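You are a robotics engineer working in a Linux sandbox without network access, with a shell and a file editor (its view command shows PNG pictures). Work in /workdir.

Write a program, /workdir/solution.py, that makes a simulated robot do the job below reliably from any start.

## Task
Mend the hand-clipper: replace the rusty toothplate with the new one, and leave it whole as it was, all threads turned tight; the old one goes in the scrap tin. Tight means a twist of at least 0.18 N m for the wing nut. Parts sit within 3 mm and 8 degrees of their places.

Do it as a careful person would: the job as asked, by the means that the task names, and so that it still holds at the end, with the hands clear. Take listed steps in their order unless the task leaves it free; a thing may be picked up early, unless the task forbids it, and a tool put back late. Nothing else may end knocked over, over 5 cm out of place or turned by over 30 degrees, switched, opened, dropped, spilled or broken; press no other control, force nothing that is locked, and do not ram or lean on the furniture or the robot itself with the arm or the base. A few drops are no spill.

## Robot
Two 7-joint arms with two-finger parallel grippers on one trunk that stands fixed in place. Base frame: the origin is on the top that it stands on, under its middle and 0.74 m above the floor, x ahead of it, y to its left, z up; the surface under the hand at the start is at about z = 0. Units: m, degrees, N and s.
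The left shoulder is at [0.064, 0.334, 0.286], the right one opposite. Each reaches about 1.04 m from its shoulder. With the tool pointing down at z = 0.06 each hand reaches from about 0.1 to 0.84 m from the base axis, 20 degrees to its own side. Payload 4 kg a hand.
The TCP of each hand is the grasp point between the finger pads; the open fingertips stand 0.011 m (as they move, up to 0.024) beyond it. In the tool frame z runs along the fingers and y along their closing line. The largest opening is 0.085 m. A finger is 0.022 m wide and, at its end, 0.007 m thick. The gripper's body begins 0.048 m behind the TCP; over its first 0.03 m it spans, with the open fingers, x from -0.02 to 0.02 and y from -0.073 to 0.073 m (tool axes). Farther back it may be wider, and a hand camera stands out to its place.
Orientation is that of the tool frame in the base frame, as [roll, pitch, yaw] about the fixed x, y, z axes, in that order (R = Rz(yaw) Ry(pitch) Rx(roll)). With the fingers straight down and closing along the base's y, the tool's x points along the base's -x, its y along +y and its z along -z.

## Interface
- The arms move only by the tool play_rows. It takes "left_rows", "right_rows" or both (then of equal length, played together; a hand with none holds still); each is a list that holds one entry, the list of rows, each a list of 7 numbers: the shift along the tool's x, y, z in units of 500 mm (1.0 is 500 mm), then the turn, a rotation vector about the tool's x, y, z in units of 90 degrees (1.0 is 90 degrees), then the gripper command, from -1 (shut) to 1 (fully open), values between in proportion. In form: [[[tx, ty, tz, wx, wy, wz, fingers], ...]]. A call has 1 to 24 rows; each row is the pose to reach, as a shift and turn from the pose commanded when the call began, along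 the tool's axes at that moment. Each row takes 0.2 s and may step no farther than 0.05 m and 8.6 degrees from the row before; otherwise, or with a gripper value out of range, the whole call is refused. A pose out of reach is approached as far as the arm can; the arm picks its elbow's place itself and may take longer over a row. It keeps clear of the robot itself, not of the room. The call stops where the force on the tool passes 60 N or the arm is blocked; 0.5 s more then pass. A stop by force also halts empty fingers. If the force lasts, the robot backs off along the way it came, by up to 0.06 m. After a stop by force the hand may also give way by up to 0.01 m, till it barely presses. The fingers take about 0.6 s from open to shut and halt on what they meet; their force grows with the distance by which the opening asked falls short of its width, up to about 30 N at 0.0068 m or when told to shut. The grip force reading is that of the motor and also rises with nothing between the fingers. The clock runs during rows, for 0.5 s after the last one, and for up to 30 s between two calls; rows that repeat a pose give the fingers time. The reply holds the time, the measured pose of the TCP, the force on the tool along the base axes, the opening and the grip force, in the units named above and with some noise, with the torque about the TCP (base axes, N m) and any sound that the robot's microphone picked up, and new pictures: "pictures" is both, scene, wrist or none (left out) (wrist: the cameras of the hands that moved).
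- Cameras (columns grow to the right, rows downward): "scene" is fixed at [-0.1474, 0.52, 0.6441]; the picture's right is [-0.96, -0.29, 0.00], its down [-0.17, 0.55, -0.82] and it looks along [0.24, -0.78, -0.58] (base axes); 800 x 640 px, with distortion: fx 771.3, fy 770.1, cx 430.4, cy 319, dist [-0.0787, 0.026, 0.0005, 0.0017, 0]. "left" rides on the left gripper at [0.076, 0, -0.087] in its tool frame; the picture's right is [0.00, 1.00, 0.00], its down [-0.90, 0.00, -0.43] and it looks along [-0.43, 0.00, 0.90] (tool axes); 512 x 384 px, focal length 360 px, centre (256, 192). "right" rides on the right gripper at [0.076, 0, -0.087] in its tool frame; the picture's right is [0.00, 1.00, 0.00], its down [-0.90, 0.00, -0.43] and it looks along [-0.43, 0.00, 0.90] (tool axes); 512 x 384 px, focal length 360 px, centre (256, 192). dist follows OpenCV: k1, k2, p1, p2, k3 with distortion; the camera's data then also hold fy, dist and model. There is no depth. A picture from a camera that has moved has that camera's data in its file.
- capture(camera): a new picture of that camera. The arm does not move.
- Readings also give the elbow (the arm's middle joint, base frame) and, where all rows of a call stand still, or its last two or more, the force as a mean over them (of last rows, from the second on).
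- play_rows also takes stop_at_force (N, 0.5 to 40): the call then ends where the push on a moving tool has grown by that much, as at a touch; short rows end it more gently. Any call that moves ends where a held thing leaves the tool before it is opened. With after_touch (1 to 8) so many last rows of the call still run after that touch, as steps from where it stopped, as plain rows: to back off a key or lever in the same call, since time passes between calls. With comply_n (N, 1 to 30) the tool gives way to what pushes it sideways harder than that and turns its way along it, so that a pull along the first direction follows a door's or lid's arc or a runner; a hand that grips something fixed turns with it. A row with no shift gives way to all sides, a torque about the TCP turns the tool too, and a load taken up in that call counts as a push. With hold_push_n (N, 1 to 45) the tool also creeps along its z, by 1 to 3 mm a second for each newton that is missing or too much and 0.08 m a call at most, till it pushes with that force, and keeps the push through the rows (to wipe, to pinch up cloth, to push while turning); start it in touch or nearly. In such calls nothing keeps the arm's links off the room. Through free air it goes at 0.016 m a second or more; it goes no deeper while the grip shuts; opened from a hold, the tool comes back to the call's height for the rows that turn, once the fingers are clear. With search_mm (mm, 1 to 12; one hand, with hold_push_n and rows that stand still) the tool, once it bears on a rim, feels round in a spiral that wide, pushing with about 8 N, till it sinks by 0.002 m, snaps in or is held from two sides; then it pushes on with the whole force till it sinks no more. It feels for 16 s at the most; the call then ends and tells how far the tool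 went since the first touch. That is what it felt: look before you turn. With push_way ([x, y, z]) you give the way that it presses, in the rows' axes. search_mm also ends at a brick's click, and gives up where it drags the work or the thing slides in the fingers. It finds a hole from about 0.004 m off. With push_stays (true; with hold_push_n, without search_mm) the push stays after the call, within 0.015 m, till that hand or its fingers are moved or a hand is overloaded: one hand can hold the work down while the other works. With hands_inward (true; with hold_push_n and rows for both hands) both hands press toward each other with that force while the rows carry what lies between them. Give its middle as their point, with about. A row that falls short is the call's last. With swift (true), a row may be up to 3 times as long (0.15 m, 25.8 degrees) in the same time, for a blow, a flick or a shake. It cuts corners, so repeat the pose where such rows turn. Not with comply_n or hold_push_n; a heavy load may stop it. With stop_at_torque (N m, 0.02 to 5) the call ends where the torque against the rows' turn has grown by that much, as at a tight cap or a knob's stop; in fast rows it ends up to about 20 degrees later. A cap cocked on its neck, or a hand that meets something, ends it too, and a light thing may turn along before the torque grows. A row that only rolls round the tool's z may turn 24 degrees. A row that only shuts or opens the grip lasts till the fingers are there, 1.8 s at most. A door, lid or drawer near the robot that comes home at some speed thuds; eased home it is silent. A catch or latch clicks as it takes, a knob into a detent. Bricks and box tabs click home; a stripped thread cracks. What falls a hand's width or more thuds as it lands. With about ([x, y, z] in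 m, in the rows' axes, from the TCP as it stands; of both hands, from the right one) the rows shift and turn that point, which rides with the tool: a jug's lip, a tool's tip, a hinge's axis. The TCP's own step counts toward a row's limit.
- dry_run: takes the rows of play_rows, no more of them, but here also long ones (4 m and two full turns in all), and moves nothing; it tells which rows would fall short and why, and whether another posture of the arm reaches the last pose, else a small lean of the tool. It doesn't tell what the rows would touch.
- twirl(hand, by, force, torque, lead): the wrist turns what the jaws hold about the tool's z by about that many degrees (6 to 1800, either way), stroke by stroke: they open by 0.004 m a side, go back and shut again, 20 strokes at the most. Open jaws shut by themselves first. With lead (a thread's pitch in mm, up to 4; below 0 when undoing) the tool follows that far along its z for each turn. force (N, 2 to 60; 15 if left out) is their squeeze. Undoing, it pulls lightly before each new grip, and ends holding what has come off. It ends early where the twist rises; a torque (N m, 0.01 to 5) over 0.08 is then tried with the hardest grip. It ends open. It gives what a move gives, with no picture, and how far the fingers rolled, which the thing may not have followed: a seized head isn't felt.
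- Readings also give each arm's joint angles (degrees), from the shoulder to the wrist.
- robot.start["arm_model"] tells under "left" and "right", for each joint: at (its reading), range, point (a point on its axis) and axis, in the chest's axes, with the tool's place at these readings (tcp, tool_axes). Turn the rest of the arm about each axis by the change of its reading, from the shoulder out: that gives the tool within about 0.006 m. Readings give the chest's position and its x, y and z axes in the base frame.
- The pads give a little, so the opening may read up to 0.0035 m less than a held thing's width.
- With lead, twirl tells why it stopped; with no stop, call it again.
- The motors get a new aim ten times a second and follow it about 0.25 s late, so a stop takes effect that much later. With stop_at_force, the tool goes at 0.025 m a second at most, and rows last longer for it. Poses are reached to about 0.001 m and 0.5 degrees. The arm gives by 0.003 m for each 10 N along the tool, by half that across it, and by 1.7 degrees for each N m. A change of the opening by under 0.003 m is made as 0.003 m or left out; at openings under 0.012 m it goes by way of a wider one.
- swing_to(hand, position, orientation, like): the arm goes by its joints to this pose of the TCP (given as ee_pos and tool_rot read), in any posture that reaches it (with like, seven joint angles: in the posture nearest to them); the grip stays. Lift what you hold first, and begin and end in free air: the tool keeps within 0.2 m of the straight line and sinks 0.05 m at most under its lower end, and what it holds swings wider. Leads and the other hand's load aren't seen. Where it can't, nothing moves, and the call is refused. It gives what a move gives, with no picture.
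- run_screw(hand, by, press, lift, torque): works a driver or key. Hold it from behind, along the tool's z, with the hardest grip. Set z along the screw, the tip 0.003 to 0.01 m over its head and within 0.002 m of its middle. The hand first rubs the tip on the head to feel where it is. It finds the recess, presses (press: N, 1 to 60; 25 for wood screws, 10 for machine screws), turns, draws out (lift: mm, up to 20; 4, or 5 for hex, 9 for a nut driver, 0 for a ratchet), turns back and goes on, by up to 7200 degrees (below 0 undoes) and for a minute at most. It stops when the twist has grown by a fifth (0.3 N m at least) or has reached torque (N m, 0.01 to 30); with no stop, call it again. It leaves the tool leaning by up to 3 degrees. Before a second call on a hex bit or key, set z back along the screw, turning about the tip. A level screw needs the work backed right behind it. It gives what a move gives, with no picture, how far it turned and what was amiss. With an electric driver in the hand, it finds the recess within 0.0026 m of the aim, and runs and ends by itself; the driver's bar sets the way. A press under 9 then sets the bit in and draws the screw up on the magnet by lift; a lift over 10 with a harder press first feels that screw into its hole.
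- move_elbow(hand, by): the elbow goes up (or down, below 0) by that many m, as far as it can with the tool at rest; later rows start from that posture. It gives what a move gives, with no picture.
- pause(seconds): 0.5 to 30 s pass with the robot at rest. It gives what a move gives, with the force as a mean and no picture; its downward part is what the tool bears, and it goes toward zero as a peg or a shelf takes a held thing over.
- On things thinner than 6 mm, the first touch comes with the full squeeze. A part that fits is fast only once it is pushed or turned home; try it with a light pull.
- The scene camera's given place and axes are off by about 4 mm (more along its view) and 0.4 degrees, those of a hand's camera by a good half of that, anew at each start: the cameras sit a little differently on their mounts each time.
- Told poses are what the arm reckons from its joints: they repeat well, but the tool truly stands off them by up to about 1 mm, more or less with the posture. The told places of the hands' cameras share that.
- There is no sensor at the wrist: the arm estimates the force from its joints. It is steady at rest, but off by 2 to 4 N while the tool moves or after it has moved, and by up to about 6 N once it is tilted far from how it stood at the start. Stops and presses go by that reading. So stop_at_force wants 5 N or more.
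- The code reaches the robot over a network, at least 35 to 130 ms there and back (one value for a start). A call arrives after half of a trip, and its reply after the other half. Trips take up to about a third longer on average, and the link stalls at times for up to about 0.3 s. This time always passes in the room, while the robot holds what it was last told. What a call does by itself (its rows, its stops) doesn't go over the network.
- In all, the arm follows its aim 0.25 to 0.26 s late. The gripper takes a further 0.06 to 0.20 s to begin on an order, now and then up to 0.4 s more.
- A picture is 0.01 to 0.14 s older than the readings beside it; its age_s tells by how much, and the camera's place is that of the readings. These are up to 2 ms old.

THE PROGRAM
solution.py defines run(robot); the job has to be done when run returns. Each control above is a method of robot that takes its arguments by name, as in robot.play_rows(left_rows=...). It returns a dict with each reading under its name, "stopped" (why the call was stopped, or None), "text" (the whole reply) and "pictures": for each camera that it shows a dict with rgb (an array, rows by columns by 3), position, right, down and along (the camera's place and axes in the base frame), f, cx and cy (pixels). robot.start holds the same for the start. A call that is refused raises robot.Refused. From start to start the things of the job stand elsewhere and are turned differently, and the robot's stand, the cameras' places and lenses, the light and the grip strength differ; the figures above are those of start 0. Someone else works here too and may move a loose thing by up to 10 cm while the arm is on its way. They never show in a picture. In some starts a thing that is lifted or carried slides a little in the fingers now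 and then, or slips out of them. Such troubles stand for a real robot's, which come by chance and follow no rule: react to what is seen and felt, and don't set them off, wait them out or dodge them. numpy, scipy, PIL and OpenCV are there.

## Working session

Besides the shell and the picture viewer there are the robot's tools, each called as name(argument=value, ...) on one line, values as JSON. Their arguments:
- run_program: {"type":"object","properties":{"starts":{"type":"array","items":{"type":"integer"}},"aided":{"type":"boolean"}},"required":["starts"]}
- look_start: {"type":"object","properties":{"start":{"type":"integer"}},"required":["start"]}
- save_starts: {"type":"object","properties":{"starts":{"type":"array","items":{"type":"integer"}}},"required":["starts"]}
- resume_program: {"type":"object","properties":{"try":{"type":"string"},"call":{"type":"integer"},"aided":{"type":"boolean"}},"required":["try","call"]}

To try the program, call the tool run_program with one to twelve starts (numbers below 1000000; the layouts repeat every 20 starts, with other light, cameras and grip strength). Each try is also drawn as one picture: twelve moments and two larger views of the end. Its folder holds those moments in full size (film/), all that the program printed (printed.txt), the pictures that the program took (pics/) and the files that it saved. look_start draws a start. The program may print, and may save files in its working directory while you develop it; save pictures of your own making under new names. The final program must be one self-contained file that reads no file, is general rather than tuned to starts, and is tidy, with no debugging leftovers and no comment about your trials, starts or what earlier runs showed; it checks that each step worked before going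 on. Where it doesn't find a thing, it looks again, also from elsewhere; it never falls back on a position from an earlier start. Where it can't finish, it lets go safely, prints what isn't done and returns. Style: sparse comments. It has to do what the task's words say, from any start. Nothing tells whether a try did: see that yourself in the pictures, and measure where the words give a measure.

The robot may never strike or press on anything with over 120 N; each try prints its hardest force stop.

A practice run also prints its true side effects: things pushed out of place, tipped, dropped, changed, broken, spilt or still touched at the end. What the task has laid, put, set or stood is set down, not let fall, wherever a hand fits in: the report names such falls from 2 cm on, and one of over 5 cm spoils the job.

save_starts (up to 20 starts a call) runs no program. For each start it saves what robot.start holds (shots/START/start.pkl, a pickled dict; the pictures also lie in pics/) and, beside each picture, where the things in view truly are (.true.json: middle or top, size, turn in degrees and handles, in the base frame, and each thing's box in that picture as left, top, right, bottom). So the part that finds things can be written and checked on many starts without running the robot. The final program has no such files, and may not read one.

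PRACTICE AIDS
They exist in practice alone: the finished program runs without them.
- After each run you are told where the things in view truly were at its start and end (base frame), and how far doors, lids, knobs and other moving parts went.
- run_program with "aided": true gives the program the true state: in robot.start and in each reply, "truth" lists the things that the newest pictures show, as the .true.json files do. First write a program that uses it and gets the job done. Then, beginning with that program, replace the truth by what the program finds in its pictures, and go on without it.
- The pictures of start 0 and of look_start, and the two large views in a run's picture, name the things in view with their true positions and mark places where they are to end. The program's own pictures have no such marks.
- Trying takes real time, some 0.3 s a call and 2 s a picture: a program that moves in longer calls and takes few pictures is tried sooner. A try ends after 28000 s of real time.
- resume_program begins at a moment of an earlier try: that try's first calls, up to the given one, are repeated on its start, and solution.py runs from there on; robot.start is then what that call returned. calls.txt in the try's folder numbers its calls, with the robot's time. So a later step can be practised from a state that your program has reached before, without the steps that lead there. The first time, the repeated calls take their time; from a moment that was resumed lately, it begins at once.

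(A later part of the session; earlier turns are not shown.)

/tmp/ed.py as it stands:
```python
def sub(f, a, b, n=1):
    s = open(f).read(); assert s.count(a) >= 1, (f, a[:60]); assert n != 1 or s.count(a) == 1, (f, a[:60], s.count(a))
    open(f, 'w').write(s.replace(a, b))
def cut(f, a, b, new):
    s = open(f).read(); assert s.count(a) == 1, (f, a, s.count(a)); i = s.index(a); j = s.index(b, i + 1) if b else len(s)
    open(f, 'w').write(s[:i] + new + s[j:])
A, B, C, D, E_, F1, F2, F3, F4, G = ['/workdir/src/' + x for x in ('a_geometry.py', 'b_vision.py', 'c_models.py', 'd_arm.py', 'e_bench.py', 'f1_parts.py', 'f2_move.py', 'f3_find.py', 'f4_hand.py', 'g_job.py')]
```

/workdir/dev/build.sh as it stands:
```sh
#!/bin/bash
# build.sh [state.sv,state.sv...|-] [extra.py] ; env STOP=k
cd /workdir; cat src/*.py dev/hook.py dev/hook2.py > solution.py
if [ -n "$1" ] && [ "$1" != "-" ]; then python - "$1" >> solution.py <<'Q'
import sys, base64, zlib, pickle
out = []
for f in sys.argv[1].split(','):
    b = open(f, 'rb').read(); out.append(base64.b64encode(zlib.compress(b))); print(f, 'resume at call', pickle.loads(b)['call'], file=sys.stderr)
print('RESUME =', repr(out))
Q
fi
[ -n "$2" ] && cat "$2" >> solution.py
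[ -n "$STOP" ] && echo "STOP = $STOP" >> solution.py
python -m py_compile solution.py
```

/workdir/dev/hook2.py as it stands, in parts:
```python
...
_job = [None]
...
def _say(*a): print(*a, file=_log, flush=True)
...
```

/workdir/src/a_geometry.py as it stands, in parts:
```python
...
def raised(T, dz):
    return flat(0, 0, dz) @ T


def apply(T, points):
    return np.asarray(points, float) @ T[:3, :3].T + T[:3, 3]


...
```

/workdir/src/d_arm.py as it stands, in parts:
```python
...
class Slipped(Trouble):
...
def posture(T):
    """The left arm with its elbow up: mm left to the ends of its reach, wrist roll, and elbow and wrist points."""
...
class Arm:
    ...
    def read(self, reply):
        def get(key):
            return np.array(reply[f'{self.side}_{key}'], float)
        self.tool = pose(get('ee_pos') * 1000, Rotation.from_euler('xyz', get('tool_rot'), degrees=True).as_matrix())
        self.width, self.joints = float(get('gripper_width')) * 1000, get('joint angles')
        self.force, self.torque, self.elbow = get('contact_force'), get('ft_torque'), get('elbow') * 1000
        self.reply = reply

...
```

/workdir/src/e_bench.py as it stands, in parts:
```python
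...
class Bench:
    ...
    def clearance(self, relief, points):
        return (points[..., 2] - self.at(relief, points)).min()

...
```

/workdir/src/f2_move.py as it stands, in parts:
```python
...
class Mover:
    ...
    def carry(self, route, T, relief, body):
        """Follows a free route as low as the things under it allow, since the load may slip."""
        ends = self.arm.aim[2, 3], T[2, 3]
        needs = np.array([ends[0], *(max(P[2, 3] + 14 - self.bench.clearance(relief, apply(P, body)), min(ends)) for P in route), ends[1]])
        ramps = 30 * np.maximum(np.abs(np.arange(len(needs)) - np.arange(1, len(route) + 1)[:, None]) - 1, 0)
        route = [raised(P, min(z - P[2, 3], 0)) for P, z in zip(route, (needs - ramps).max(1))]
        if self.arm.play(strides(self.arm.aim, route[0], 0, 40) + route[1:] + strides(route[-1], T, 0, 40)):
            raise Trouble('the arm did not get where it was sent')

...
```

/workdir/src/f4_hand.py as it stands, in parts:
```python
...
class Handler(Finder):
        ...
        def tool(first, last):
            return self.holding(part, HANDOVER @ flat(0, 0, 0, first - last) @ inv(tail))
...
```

```bash
cd /workdir; cat > /tmp/e1.py <<'P'
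exec(open('/tmp/ed.py').read())
cut(F2, "        ends = self.arm.aim[2, 3], T[2, 3]\n", "        ramps = 30", '''        ends = self.arm.aim[2, 3], T[2, 3]
        lows = [raised(P, max(14 - self.bench.clearance(relief, apply(P, body)), min(ends) - P[2, 3])) for P in route]
        needs = np.array([ends[0], *((low if posture(low)[0] > -10 else P)[2, 3] for low, P in zip(lows, route)), ends[1]])
''')
P
python /tmp/e1.py; cat > dev/force.py <<'P'

MAXT = 9
_plan = {}
_playF = Arm.play
def _playF1(self, poses, openings=None, **o):
    job = _job[0]
    if _sys._getframe(1).f_code.co_name == 'carry':
        if not _plan:
            rng = _plan['rng'] = np.random.default_rng(int(abs(job.block[0, 3] * 1e6)) % 100000)
            for names in FORCE: _plan[str(rng.choice(names))] = int(rng.integers(1, 3))
            _say('   PLAN', {k: v for k, v in _plan.items() if k != 'rng'})
        held = next(p for p in job.parts if p.carrier is self)
        key = next(k for k, v in vars(job).items() if v is held)
        if key in _plan and len(poses) > 3:
            _plan[key] -= 1
            if _plan[key] == 0 or key == 'old' and _plan[key] == 1:
                del _plan[key]
                k = int(_plan['rng'].integers(1, len(poses))); part = poses[:k + 2]
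                _playF(self, part, [self.opening] * k + [held.pinch.width + 10] * (len(part) - k)); _say('   FORCED', held.name, k, len(poses), self.tool[:3, 3])
                raise Slipped('forced')
    return _playF(self, poses, openings, **o)
Arm.play = _playF1
P
(cat dev/force.py; echo "FORCE = [['lever'], ['handle', 'handle', 'cover', 'nut', 'washer', 'new', 'old']]") > /tmp/f.py; dev/build.sh - /tmp/f.py; python dev/dry.py 037_start82
```

```text
0 unscrew the wing nut True 56 147 0 [140. -65.  93.] tilt 0 lean [ 0. -0.  0.] h 180
1 lay the wing nut aside True 20 125 0 [224.  40.   9.] tilt 0 lean [ 0. -0.  0.] h 180
2 take off the washer True 22 133 0 [140. -65.  86.] tilt 0 lean [ 0. -0.  0.] h 180
3 lay the washer aside True 32 118 0 [140.  28.   4.] tilt 0 lean [ 0. -0.  0.] h 180
4 take off the head cover True 61 117 0 [140. -67.  85.] tilt 0 lean [ 0. -0.  0.] h 90
5 lay the head cover aside True 21 160 0 [296.  88.  11.] tilt 0 lean [ 0. -0.  0.] h 90
6 take off the finger lever True 24 155 13 [ 152. -125.   87.] tilt 0 lean [ 0. -0.  0.] h -73
7 lay the finger lever aside True 40 206 15 [344. 172.   5.] tilt 0 lean [ 0. -0.  0.] h -73
8 take off the thumb handle True 38 108 14 [ 122. -131.   90.] tilt 0 lean [ 0. -0.  0.] h -107
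9 lay the thumb handle aside True 24 168 0 [416. 208.   8.] tilt 0 lean [ 0. -0.  0.] h -77
10 take off the rusty toothplate True 61 110 14 [140. -44.  52.] tilt 0 lean [ 0. -0.  0.] h 90
11 put the rusty toothplate in the tin True 55 148 0 [224.  40.   9.] tilt 0 lean [0. 0. 0.] h 90
12 pick up the new toothplate True 121 134 34 [ 59. 217.  19.] tilt 0 lean [21. -6.  0.] h 75
13 lay the new toothplate aside True 169 90 62 [332. 316.   7.] tilt 0 lean [21.  6.  0.] h 105
14 pick up the new toothplate True 213 75 0 [332. 316.  19.] tilt 0 lean [0. 0. 0.] h 105
15 put on the new toothplate True 53 122 10 [140. -44.  42.] tilt 0 lean [ 0. -0.  0.] h -90
16 pick up the thumb handle True 56 111 0 [416. 208.  20.] tilt 0 lean [0. 0. 0.] h -77
17 put on the thumb handle True 19 168 0 [ 122. -131.   43.] tilt 0 lean [ 0. -0.  0.] h -107
18 pick up the finger lever True 39 111 14 [344. 172.  17.] tilt 0 lean [0. 0. 0.] h -73
19 put on the finger lever True 42 202 15 [ 152. -125.   47.] tilt 0 lean [ 0. -0.  0.] h -73
20 pick up the head cover True 23 160 13 [296.  88.  23.] tilt 0 lean [0. 0. 0.] h 90
21 put on the head cover True 24 158 0 [140. -67.  51.] tilt 0 lean [ 0. -0.  0.] h 90
22 pick up the washer True 64 122 0 [140.  28.  16.] tilt 0 lean [0. 0. 0.] h 90
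23 put on the washer True 74 138 0 [140. -65.  66.] tilt 0 lean [ 0. -0.  0.] h 90
24 pick up the wing nut True 20 138 0 [224.  40.  21.] tilt 0 lean [0. 0. 0.] h 180
25 put on the wing nut True 17 130 0 [140. -65.  82.] tilt 0 lean [ 0. -0.  0.] h -0
26 tighten the wing nut True 94 145 0 [140. -65.  79.] tilt 0 lean [ 0. -0.  0.] h -0
27 look the work over True 109 186 0 [140. -65.  79.] tilt 0 lean [0. 0. 0.] h 90
037_start82 steps 28 troubles 0 gap 17 put on the wing nut | top [125, 118, 160, 206, 168, 90, 122, 168, 202, 158, 138, 130] strain 62 cpu 13
```

run_program(starts=[101,103,104,106,108,111,112,113,115,116,118,119], aided=true)

```text
start 101: the program ran to its end; ended at 900 s after 584 calls; force stops 0; side effects: none; picture: runs/043_start101/film.png
truly, at the start (base frame, m): new toothplate middle [0.169, -0.034, 0.007], turned 75.0 degrees; thumb handle middle [0.272, -0.229, 0.044], turned 0.0 degrees; finger lever middle [0.303, -0.224, 0.047], turned 0.0 degrees; coil spring middle [0.29, -0.185, 0.05], turned 0.0 degrees; head cover middle [0.29, -0.166, 0.051], turned 0.0 degrees; brass washer middle [0.29, -0.165, 0.066], turned 0.0 degrees; wing nut middle [0.29, -0.165, 0.079], turned 0.0 degrees; scrap tin top [0.292, 0.005, 0.004], turned -91.0 degrees; clipper leaflet middle [0.515, -0.161, 0.133], turned -82.0 degrees; scrap tin middle [0.292, 0.005, 0.012], turned -91.0 degrees
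truly, at the end (base frame, m): thumb handle middle [0.272, -0.23, 0.044], turned 0.0 degrees; finger lever middle [0.303, -0.223, 0.047], turned 0.0 degrees; coil spring middle [0.29, -0.184, 0.05], turned -180.0 degrees; head cover middle [0.29, -0.167, 0.051], turned 0.0 degrees; brass washer middle [0.29, -0.165, 0.065], turned -9.0 degrees; wing nut middle [0.29, -0.165, 0.079], turned 102.0 degrees; rusty toothplate middle [0.291, 0.005, 0.011], turned 0.0 degrees; scrap tin top [0.292, 0.005, 0.004], turned -91.0 degrees; clipper leaflet middle [0.515, -0.161, 0.133], turned -82.0 degrees; scrap tin middle [0.292, 0.005, 0.012], turned -91.0 degrees; brass thumb nut middle [0.11, -0.465, 0.007], turned -89.0 degrees
put the rusty toothplate in the tin: forced
pick up the rusty toothplate: the rusty toothplate is not where it was
put on the finger lever: forced
   SLIP at [ 175.9 -100.6   37.8] t 541.4
pick up the finger lever: it slipped out of the fingers
The clipper is mended.
steps 45

start 103: the program ran to its end; ended at 762 s after 478 calls; force stops 0; side effects: none; picture: runs/043_start103/film.png
truly, at the start (base frame, m): new toothplate middle [0.363, -0.113, 0.007], turned -128.0 degrees; thumb handle middle [0.272, -0.279, 0.044], turned 0.0 degrees; finger lever middle [0.303, -0.274, 0.047], turned 0.0 degrees; head cover middle [0.29, -0.216, 0.051], turned 0.0 degrees; brass washer middle [0.29, -0.215, 0.066], turned 0.0 degrees; wing nut middle [0.29, -0.215, 0.079], turned 0.0 degrees; rusty toothplate middle [0.29, -0.193, 0.042], turned 0.0 degrees; scrap tin top [0.279, 0.019, 0.004], turned 121.0 degrees; clipper leaflet middle [0.591, -0.24, 0.133], turned -94.0 degrees; scrap tin middle [0.279, 0.019, 0.012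], turned 121.0 degrees
truly, at the end (base frame, m): new toothplate middle [0.291, -0.193, 0.042], turned -2.0 degrees; thumb handle middle [0.271, -0.28, 0.044], turned 0.0 degrees; finger lever middle [0.301, -0.275, 0.047], turned -3.0 degrees; head cover middle [0.29, -0.216, 0.051], turned 0.0 degrees; brass washer middle [0.29, -0.216, 0.065], turned 69.0 degrees; wing nut middle [0.29, -0.215, 0.079], turned 85.0 degrees; rusty toothplate middle [0.279, 0.017, 0.011], turned 0.0 degrees; scrap tin top [0.279, 0.019, 0.004], turned 121.0 degrees; clipper leaflet middle [0.591, -0.24, 0.133], turned -94.0 degrees; scrap tin middle [0.279, 0.019, 0.012], turned 121.0 degrees; brass thumb nut middle [0.11, -0.515, 0.007], turned -89.0 degrees
put on the finger lever: forced
put on the washer: forced
The clipper is mended.
steps 35

start 104: the program ran to its end; ended at 1140 s after 739 calls; force stops 0; side effects: none; picture: runs/043_start104/film.png
truly, at the start (base frame, m): new toothplate middle [0.148, -0.025, 0.007], turned -39.0 degrees; thumb handle middle [0.222, -0.179, 0.044], turned 0.0 degrees; finger lever middle [0.253, -0.174, 0.047], turned 0.0 degrees; head cover middle [0.24, -0.116, 0.051], turned 0.0 degrees; brass washer middle [0.24, -0.115, 0.066], turned 0.0 degrees; wing nut middle [0.24, -0.115, 0.079], turned 0.0 degrees; rusty toothplate middle [0.24, -0.093, 0.042], turned 0.0 degrees; scrap tin top [0.27, 0.155, 0.004], turned -90.0 degrees; clipper leaflet middle [0.425, -0.278, 0.133], turned -93.0 degrees; scrap tin middle [0.27, 0.155, 0.012], turned -90.0 degrees
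truly, at the end (base frame, m): new toothplate middle [0.24, -0.093, 0.042], turned 1.0 degrees; thumb handle middle [0.223, -0.18, 0.044], turned 0.0 degrees; finger lever middle [0.253, -0.173, 0.047], turned 0.0 degrees; head cover middle [0.24, -0.116, 0.051], turned -1.0 degrees; brass washer middle [0.24, -0.115, 0.065], turned 14.0 degrees; wing nut middle [0.24, -0.115, 0.079], turned -91.0 degrees; rusty toothplate middle [0.269, 0.152, 0.011], turned 0.0 degrees; scrap tin top [0.27, 0.155, 0.004], turned -90.0 degrees; clipper leaflet middle [0.425, -0.278, 0.133], turned -93.0 degrees; scrap tin middle [0.27, 0.155, 0.012], turned -90.0 degrees
lay the finger lever aside: forced
pick up the finger lever: the finger lever is not where it was
lay the thumb handle aside: forced
pick up the wing nut: the wing nut is not where it was
pick up the wing nut: the wing nut was not between the fingers
The clipper is mended.
steps 53

start 106: the program ran to its end; ended at 649 s after 239 calls; force stops 0; side effects: none; picture: runs/043_start106/film.png
truly, at the start (base frame, m): new toothplate middle [0.185, -0.056, 0.007], turned -154.0 degrees; thumb handle middle [0.272, -0.179, 0.044], turned 0.0 degrees; finger lever middle [0.303, -0.174, 0.047], turned 0.0 degrees; head cover middle [0.29, -0.116, 0.051], turned 0.0 degrees; brass washer middle [0.29, -0.115, 0.066], turned 0.0 degrees; wing nut middle [0.29, -0.115, 0.079], turned 0.0 degrees; rusty toothplate middle [0.29, -0.093, 0.042], turned 0.0 degrees; scrap tin top [0.338, 0.079, 0.004], turned 38.0 degrees; clipper leaflet middle [0.499, -0.223, 0.133], turned -92.0 degrees; scrap tin middle [0.338, 0.079, 0.012], turned 38.0 degrees
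truly, at the end (base frame, m): new toothplate middle [0.185, -0.056, 0.007], turned -154.0 degrees; thumb handle middle [0.272, -0.179, 0.043], turned 0.0 degrees; finger lever middle [0.328, -0.176, 0.036], turned 69.0 degrees; coil spring middle [0.288, -0.213, 0.036], turned 84.0 degrees; head cover middle [0.2, 0.029, 0.011], turned 0.0 degrees; brass washer middle [0.187, -0.129, 0.004], turned 30.0 degrees; wing nut middle [0.272, -0.008, 0.01], turned 159.0 degrees; rusty toothplate middle [0.29, -0.093, 0.042], turned 0.0 degrees; scrap tin top [0.338, 0.079, 0.004], turned 38.0 degrees; scrap tin middle [0.338, 0.079, 0.012], turned 38.0 degrees; clipper leaflet middle [0.499, -0.223, 0.133], turned -92.0 degrees; clamp disc middle [0.34, 0.43, 0.008], turned -90.0 degrees
lay the finger lever aside: forced
find the finger lever: the finger lever is not to be seen
stopped at 10

start 108: the program ran to its end; ended at 318 s after 181 calls; force stops 0; side effects: none; picture: runs/043_start108/film.png
truly, at the start (base frame, m): new toothplate middle [0.094, 0.042, 0.007], turned 97.0 degrees; thumb handle middle [0.222, -0.179, 0.044], turned 0.0 degrees; finger lever middle [0.253, -0.174, 0.047], turned 0.0 degrees; head cover middle [0.24, -0.116, 0.051], turned 0.0 degrees; brass washer middle [0.24, -0.115, 0.066], turned 0.0 degrees; wing nut middle [0.24, -0.115, 0.079], turned 0.0 degrees; rusty toothplate middle [0.24, -0.093, 0.042], turned 0.0 degrees; scrap tin top [0.252, 0.082, 0.004], turned -92.0 degrees; clipper leaflet middle [0.445, -0.246, 0.133], turned -96.0 degrees; scrap tin middle [0.252, 0.082, 0.012], turned -92.0 degrees
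truly, at the end (base frame, m): new toothplate middle [0.094, 0.042, 0.007], turned 97.0 degrees; thumb handle middle [0.222, -0.179, 0.043], turned 0.0 degrees; finger lever middle [0.188, -0.31, 0.005], turned -150.0 degrees; coil spring middle [0.219, -0.337, 0.009], turned -150.0 degrees; wing nut middle [0.127, -0.117, 0.01], turned 159.0 degrees; scrap tin top [0.252, 0.082, 0.004], turned -92.0 degrees; clipper leaflet middle [0.445, -0.246, 0.133], turned -96.0 degrees; scrap tin middle [0.252, 0.082, 0.012], turned -92.0 degrees
1: the arm would meet the other arm; short by 0.004 m and 0.0 degrees)']
    short [ 189.4 -320.2   56.6] t 301.9 ['left hand out of reach, approached as far as the arm can: row 1 (row 1: the arm would meet the other arm; short by 0.025 m and 0.0 degrees)']
take off the thumb handle: the arm did not get where it was sent
    short [ 189.4 -320.2   57.5] t 303.6 ['left hand out of reach, approached as far as the arm can: row 1 (row 1: the arm would meet the other arm; short by 0.005 m and 0.0 degrees)']
    short [ 189.4 -320.2   57.5] t 305.3 ['left hand out of reach, approached as far as the arm can: row 1 (row 1: the arm would meet the other arm; short by 0.024 m and 0.0 degrees)']
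take off the thumb handle: the arm did not get where it was sent
    short [ 189.4 -320.2   57.5] t 307.0 ['left hand out of reach, approached as far as the arm can: row 1 (row 1: the arm would meet the other arm; short by 0.005 m and 0.0 degrees)']
    short [ 189.4 -320.2   57.5] t 308.6 ['left hand out of reach, approached as far as the arm can: row 1 (row 1: the arm would meet the other arm; short by 0.024 m and 0.0 degrees)']
take off the thumb handle: the arm did not get where it was sent
    short [ 189.4 -320.2   57.5] t 310.3 ['left hand out of reach, approached as far as the arm can: row 1 (row 1: the arm would meet the other arm; short by 0.005 m and 0.0 degrees)']
    short [ 189.4 -320.2   57.5] t 312.1 ['left hand out of reach, approached as far as the arm can: row 1 (row 1: the arm would meet the other arm; short by 0.024 m and 0.0 degrees)']
take off the thumb handle: the arm did not get where it was sent
    short [ 189.4 -320.2   57.5] t 313.8 ['left hand out of reach, approached as far as the arm can: row 1 (row 1: the arm would meet the other arm; short by 0.005 m and 0.0 degrees)']
    short [ 189.4 -320.2   57.5] t 315.4 ['left hand out of reach, approached as far as the arm can: row 1 (row 1: the arm would meet the other arm; short by 0.024 m and 0.0 degrees)']
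take off the thumb handle: the arm did not get where it was sent
    short [ 189.4 -320.2   57.4] t 317.1 ['left hand out of reach, approached as far as the arm can: row 1 (row 1: the arm would meet the other arm; short by 0.005 m and 0.0 degrees)']
    short [ 189.4 -320.2   57.4] t 317.9 ['left hand out of reach, approached as far as the arm can: row 1 (row 1: the arm would meet the other arm; short by 0.036 m and 0.0 degrees)']
Not done: take off the thumb handle, and what follows it.
steps 17

start 111: the program ran to its end; ended at 646 s after 246 calls; force stops 0; side effects: none; picture: runs/043_start111/film.png
truly, at the start (base frame, m): new toothplate middle [0.168, -0.099, 0.007], turned 103.0 degrees; thumb handle middle [0.222, -0.279, 0.044], turned 0.0 degrees; finger lever middle [0.253, -0.274, 0.047], turned 0.0 degrees; head cover middle [0.24, -0.216, 0.051], turned 0.0 degrees; brass washer middle [0.24, -0.215, 0.066], turned 0.0 degrees; wing nut middle [0.24, -0.215, 0.079], turned 0.0 degrees; rusty toothplate middle [0.24, -0.193, 0.042], turned 0.0 degrees; scrap tin top [0.248, 0.017, 0.004], turned 151.0 degrees; clipper leaflet middle [0.536, -0.256, 0.133], turned -86.0 degrees; scrap tin middle [0.248, 0.017, 0.012], turned 151.0 degrees
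truly, at the end (base frame, m): new toothplate middle [0.168, -0.099, 0.007], turned 103.0 degrees; thumb handle middle [0.222, -0.279, 0.043], turned 0.0 degrees; finger lever middle [0.292, -0.175, 0.029], turned -79.0 degrees; coil spring middle [0.234, -0.151, 0.006], turned 164.0 degrees; head cover middle [0.357, -0.212, 0.011], turned 0.0 degrees; brass washer middle [0.14, -0.213, 0.004], turned 0.0 degrees; wing nut middle [0.236, -0.117, 0.01], turned 179.0 degrees; rusty toothplate middle [0.24, -0.193, 0.042], turned 0.0 degrees; scrap tin top [0.248, 0.017, 0.004], turned 151.0 degrees; scrap tin middle [0.248, 0.017, 0.012], turned 151.0 degrees; clamp disc middle [0.29, 0.33, 0.008], turned -90.0 degrees; clipper leaflet middle [0.536, -0.256, 0.133], turned -86.0 degrees; brass thumb nut middle [0.06, -0.515, 0.007], turned -89.0 degrees
lay the finger lever aside: forced
find the finger lever: the finger lever is not to be seen
stopped at 10

start 112: the program ran to its end; ended at 598 s after 383 calls; force stops 0; side effects: none; picture: runs/043_start112/film.png
truly, at the start (base frame, m): new toothplate middle [0.294, -0.042, 0.007], turned 70.0 degrees; thumb handle middle [0.272, -0.279, 0.044], turned 0.0 degrees; finger lever middle [0.303, -0.274, 0.047], turned 0.0 degrees; head cover middle [0.29, -0.216, 0.051], turned 0.0 degrees; brass washer middle [0.29, -0.215, 0.066], turned 0.0 degrees; wing nut middle [0.29, -0.215, 0.079], turned 0.0 degrees; rusty toothplate middle [0.29, -0.193, 0.042], turned 0.0 degrees; scrap tin top [0.32, 0.055, 0.004], turned -90.0 degrees; clipper leaflet middle [0.516, -0.324, 0.133], turned -82.0 degrees; scrap tin middle [0.32, 0.055, 0.012], turned -90.0 degrees
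truly, at the end (base frame, m): new toothplate middle [0.291, -0.193, 0.042], turned 0.0 degrees; thumb handle middle [0.272, -0.28, 0.043], turned 0.0 degrees; finger lever middle [0.365, -0.046, 0.008], turned 135.0 degrees; head cover middle [0.188, -0.116, 0.011], turned 0.0 degrees; brass washer middle [0.189, -0.212, 0.004], turned -12.0 degrees; wing nut middle [0.298, -0.116, 0.01], turned 159.0 degrees; rusty toothplate middle [0.32, 0.054, 0.011], turned 0.0 degrees; scrap tin top [0.32, 0.055, 0.004], turned -90.0 degrees; scrap tin middle [0.32, 0.055, 0.012], turned -90.0 degrees; clamp disc middle [0.34, 0.33, 0.008], turned -90.0 degrees; brass thumb nut middle [0.11, -0.515, 0.007], turned -89.0 degrees; clipper leaflet middle [0.516, -0.324, 0.133], turned -82.0 degrees
   SLIP at [ 187.8 -212.    35. ] t 252.1
lay the washer aside: it slipped out of the fingers
put on the finger lever: forced
find the spring: the spring is not to be seen
stopped at 22

start 113: the program ran to its end; ended at 1194 s after 741 calls; force stops 0; side effects: none; picture: runs/043_start113/film.png
truly, at the start (base frame, m): new toothplate middle [0.148, -0.063, 0.007], turned -156.0 degrees; thumb handle middle [0.272, -0.229, 0.044], turned 0.0 degrees; finger lever middle [0.303, -0.224, 0.047], turned 0.0 degrees; head cover middle [0.29, -0.166, 0.051], turned 0.0 degrees; brass washer middle [0.29, -0.165, 0.066], turned 0.0 degrees; wing nut middle [0.29, -0.165, 0.079], turned 0.0 degrees; rusty toothplate middle [0.29, -0.143, 0.042], turned 0.0 degrees; clipper leaflet middle [0.51, -0.105, 0.133], turned -94.0 degrees; scrap tin middle [0.258, 0.106, 0.012], turned 92.0 degrees
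truly, at the end (base frame, m): new toothplate middle [0.289, -0.143, 0.042], turned 0.0 degrees; thumb handle middle [0.272, -0.229, 0.044], turned 0.0 degrees; finger lever middle [0.302, -0.224, 0.047], turned 0.0 degrees; head cover middle [0.29, -0.166, 0.051], turned 0.0 degrees; brass washer middle [0.291, -0.165, 0.065], turned 36.0 degrees; wing nut middle [0.29, -0.165, 0.079], turned 84.0 degrees; rusty toothplate middle [0.258, 0.104, 0.011], turned 0.0 degrees; scrap tin top [0.258, 0.106, 0.004], turned 92.0 degrees; clipper leaflet middle [0.51, -0.105, 0.133], turned -94.0 degrees; scrap tin middle [0.258, 0.106, 0.012], turned 92.0 degrees
lay the thumb handle aside: forced
put on the finger lever: forced
put on the finger lever: the spring is not in its place
   SLIP at [ 294.7 -183.9   80.6] t 618.0
pick up the spring: it slipped out of the fingers
put on the head cover: the head cover does not go home
put on the head cover: the head cover does not go home
take off the finger lever: the finger lever is not where it was
The clipper is mended.
steps 55

start 115: the program ran to its end; ended at 676 s after 442 calls; force stops 0; side effects: none; picture: runs/043_start115/film.png
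truly, at the start (base frame, m): new toothplate middle [0.065, -0.181, 0.007], turned -29.0 degrees; thumb handle middle [0.222, -0.279, 0.044], turned 0.0 degrees; finger lever middle [0.253, -0.274, 0.047], turned 0.0 degrees; head cover middle [0.24, -0.216, 0.051], turned 0.0 degrees; brass washer middle [0.24, -0.215, 0.066], turned 0.0 degrees; wing nut middle [0.24, -0.215, 0.079], turned 0.0 degrees; rusty toothplate middle [0.24, -0.193, 0.042], turned 0.0 degrees; scrap tin top [0.27, 0.055, 0.004], turned -90.0 degrees; clipper leaflet middle [0.421, -0.243, 0.133], turned -94.0 degrees; scrap tin middle [0.27, 0.055, 0.012], turned -90.0 degrees
truly, at the end (base frame, m): new toothplate middle [0.24, -0.193, 0.042], turned 0.0 degrees; thumb handle middle [0.222, -0.28, 0.043], turned 0.0 degrees; finger lever middle [0.155, 0.059, 0.005], turned -29.0 degrees; coil spring middle [0.163, 0.099, 0.009], turned -29.0 degrees; head cover middle [0.164, -0.08, 0.011], turned -1.0 degrees; brass washer middle [0.141, -0.153, 0.004], turned 7.0 degrees; rusty toothplate middle [0.273, 0.054, 0.011], turned 0.0 degrees; scrap tin top [0.27, 0.055, 0.004], turned -90.0 degrees; scrap tin middle [0.27, 0.055, 0.012], turned -90.0 degrees; clamp disc middle [0.29, 0.33, 0.008], turned -90.0 degrees; brass thumb nut middle [0.06, -0.515, 0.007], turned -89.0 degrees; clipper leaflet middle [0.421, -0.243, 0.133], turned -94.0 degrees
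put on the finger lever: forced
   SLIP at [147.5  99.3  38.2] t 490.4
pick up the spring: it slipped out of the fingers
pick up the spring: the spring was not between the fingers
pick up the spring: the spring was not between the fingers
pick up the spring: the spring was not between the fingers
pick up the spring: the spring was not between the fingers
pick up the spring: the spring was not between the fingers
Not done: pick up the spring, and what follows it.
steps 34

start 116: the program ran to its end; ended at 466 s after 279 calls; force stops 0; side effects: none; picture: runs/043_start116/film.png
truly, at the start (base frame, m): new toothplate middle [0.301, -0.064, 0.007], turned -4.0 degrees; thumb handle middle [0.222, -0.229, 0.044], turned 0.0 degrees; finger lever middle [0.253, -0.224, 0.047], turned 0.0 degrees; coil spring middle [0.24, -0.185, 0.05], turned 0.0 degrees; head cover middle [0.24, -0.166, 0.051], turned 0.0 degrees; brass washer middle [0.24, -0.165, 0.066], turned 0.0 degrees; wing nut middle [0.24, -0.165, 0.079], turned 0.0 degrees; scrap tin top [0.27, 0.105, 0.004], turned -90.0 degrees; clipper leaflet middle [0.546, -0.275, 0.133], turned -90.0 degrees; scrap tin middle [0.27, 0.105, 0.012], turned -90.0 degrees
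truly, at the end (base frame, m): thumb handle middle [0.385, -0.391, 0.008], turned -3.0 degrees; head cover middle [0.356, -0.163, 0.011], turned 0.0 degrees; brass washer middle [0.14, -0.163, 0.004], turned 0.0 degrees; clipper leaflet middle [0.546, -0.275, 0.133], turned -90.0 degrees
lay the thumb handle aside: forced
pick up the thumb handle: the thumb handle was not between the fingers
pick up the thumb handle: the thumb handle is not where it was
find the thumb handle: there is no free way
find the thumb handle: there is no free way
find the thumb handle: there is no free way
find the thumb handle: there is no free way
find the thumb handle: there is no free way
find the thumb handle: there is no free way
stopped at 24

start 118: the program ran to its end; ended at 789 s after 375 calls; force stops 1, the hardest at 60 N; side effects: hc teeth worn was dropped, not set down; picture: runs/043_start118/film.png
truly, at the start (base frame, m): new toothplate middle [0.122, 0.06, 0.007], turned -51.0 degrees; thumb handle middle [0.222, -0.179, 0.044], turned 0.0 degrees; finger lever middle [0.253, -0.174, 0.047], turned 0.0 degrees; head cover middle [0.24, -0.116, 0.051], turned 0.0 degrees; brass washer middle [0.24, -0.115, 0.066], turned 0.0 degrees; wing nut middle [0.24, -0.115, 0.079], turned 0.0 degrees; rusty toothplate middle [0.24, -0.093, 0.042], turned 0.0 degrees; scrap tin top [0.312, 0.003, 0.004], turned -83.0 degrees; clipper leaflet middle [0.53, -0.204, 0.133], turned -96.0 degrees; scrap tin middle [0.312, 0.003, 0.012], turned -83.0 degrees
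truly, at the end (base frame, m): new toothplate middle [0.122, 0.06, 0.007], turned -51.0 degrees; thumb handle middle [0.237, 0.09, 0.008], turned -38.0 degrees; head cover middle [0.356, -0.116, 0.011], turned 0.0 degrees; brass washer middle [0.14, -0.115, 0.004], turned 0.0 degrees; wing nut middle [0.207, -0.007, 0.01], turned 156.0 degrees; rusty toothplate middle [0.242, -0.05, 0.006], turned 5.0 degrees; scrap tin top [0.288, 0.014, 0.004], turned -87.0 degrees; scrap tin middle [0.288, 0.014, 0.012], turned -87.0 degrees; clipper leaflet middle [0.53, -0.204, 0.133], turned -96.0 degrees
   SLIP at [234.7  44.9  76.3] t 311.4
lay the thumb handle aside: it slipped out of the fingers
put the rusty toothplate in the tin: forced
pick up the rusty toothplate: the rusty toothplate was not between the fingers
    blocked [278.3 -44.6  50.9] t 491.2 ['stopped in row 1 (left hand): the force on the tool passed its limit at 60 N (the readings are from after the stop); the commanded pose is now the measured one']
pick up the rusty toothplate: the rusty toothplate was not between the fingers
pick up the rusty toothplate: the fingers met something beside the rusty toothplate
pick up the rusty toothplate: the fingers met something beside the rusty toothplate
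pick up the rusty toothplate: the fingers met something beside the rusty toothplate
pick up the rusty toothplate: the rusty toothplate is not where it was
Not done: pick up the rusty toothplate, and what follows it.
steps 30

start 119: the program ran to its end; ended at 816 s after 502 calls; force stops 0; side effects: none; picture: runs/043_start119/film.png
truly, at the start (base frame, m): new toothplate middle [0.129, -0.015, 0.007], turned 58.0 degrees; thumb handle middle [0.122, -0.179, 0.044], turned 0.0 degrees; finger lever middle [0.153, -0.174, 0.047], turned 0.0 degrees; head cover middle [0.14, -0.116, 0.051], turned 0.0 degrees; brass washer middle [0.14, -0.115, 0.066], turned 0.0 degrees; wing nut middle [0.14, -0.115, 0.079], turned 0.0 degrees; rusty toothplate middle [0.14, -0.093, 0.042], turned 0.0 degrees; scrap tin top [0.129, 0.155, 0.004], turned -56.0 degrees; clipper leaflet middle [0.386, -0.095, 0.133], turned -104.0 degrees
truly, at the end (base frame, m): new toothplate middle [0.139, -0.093, 0.042], turned 1.0 degrees; thumb handle middle [0.122, -0.18, 0.044], turned 1.0 degrees; finger lever middle [0.153, -0.175, 0.047], turned 0.0 degrees; head cover middle [0.14, -0.117, 0.051], turned 1.0 degrees; brass washer middle [0.14, -0.116, 0.065], turned -3.0 degrees; wing nut middle [0.14, -0.115, 0.079], turned 106.0 degrees; rusty toothplate middle [0.127, 0.156, 0.011], turned 19.0 degrees; scrap tin top [0.129, 0.155, 0.004], turned -56.0 degrees; clipper leaflet middle [0.386, -0.095, 0.133], turned -104.0 degrees; scrap tin middle [0.129, 0.155, 0.012], turned -56.0 degrees; brass thumb nut middle [-0.04, -0.415, 0.007], turned -89.0 degrees
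lay the wing nut aside: forced
put on the finger lever: forced
The clipper is mended.
steps 38
```

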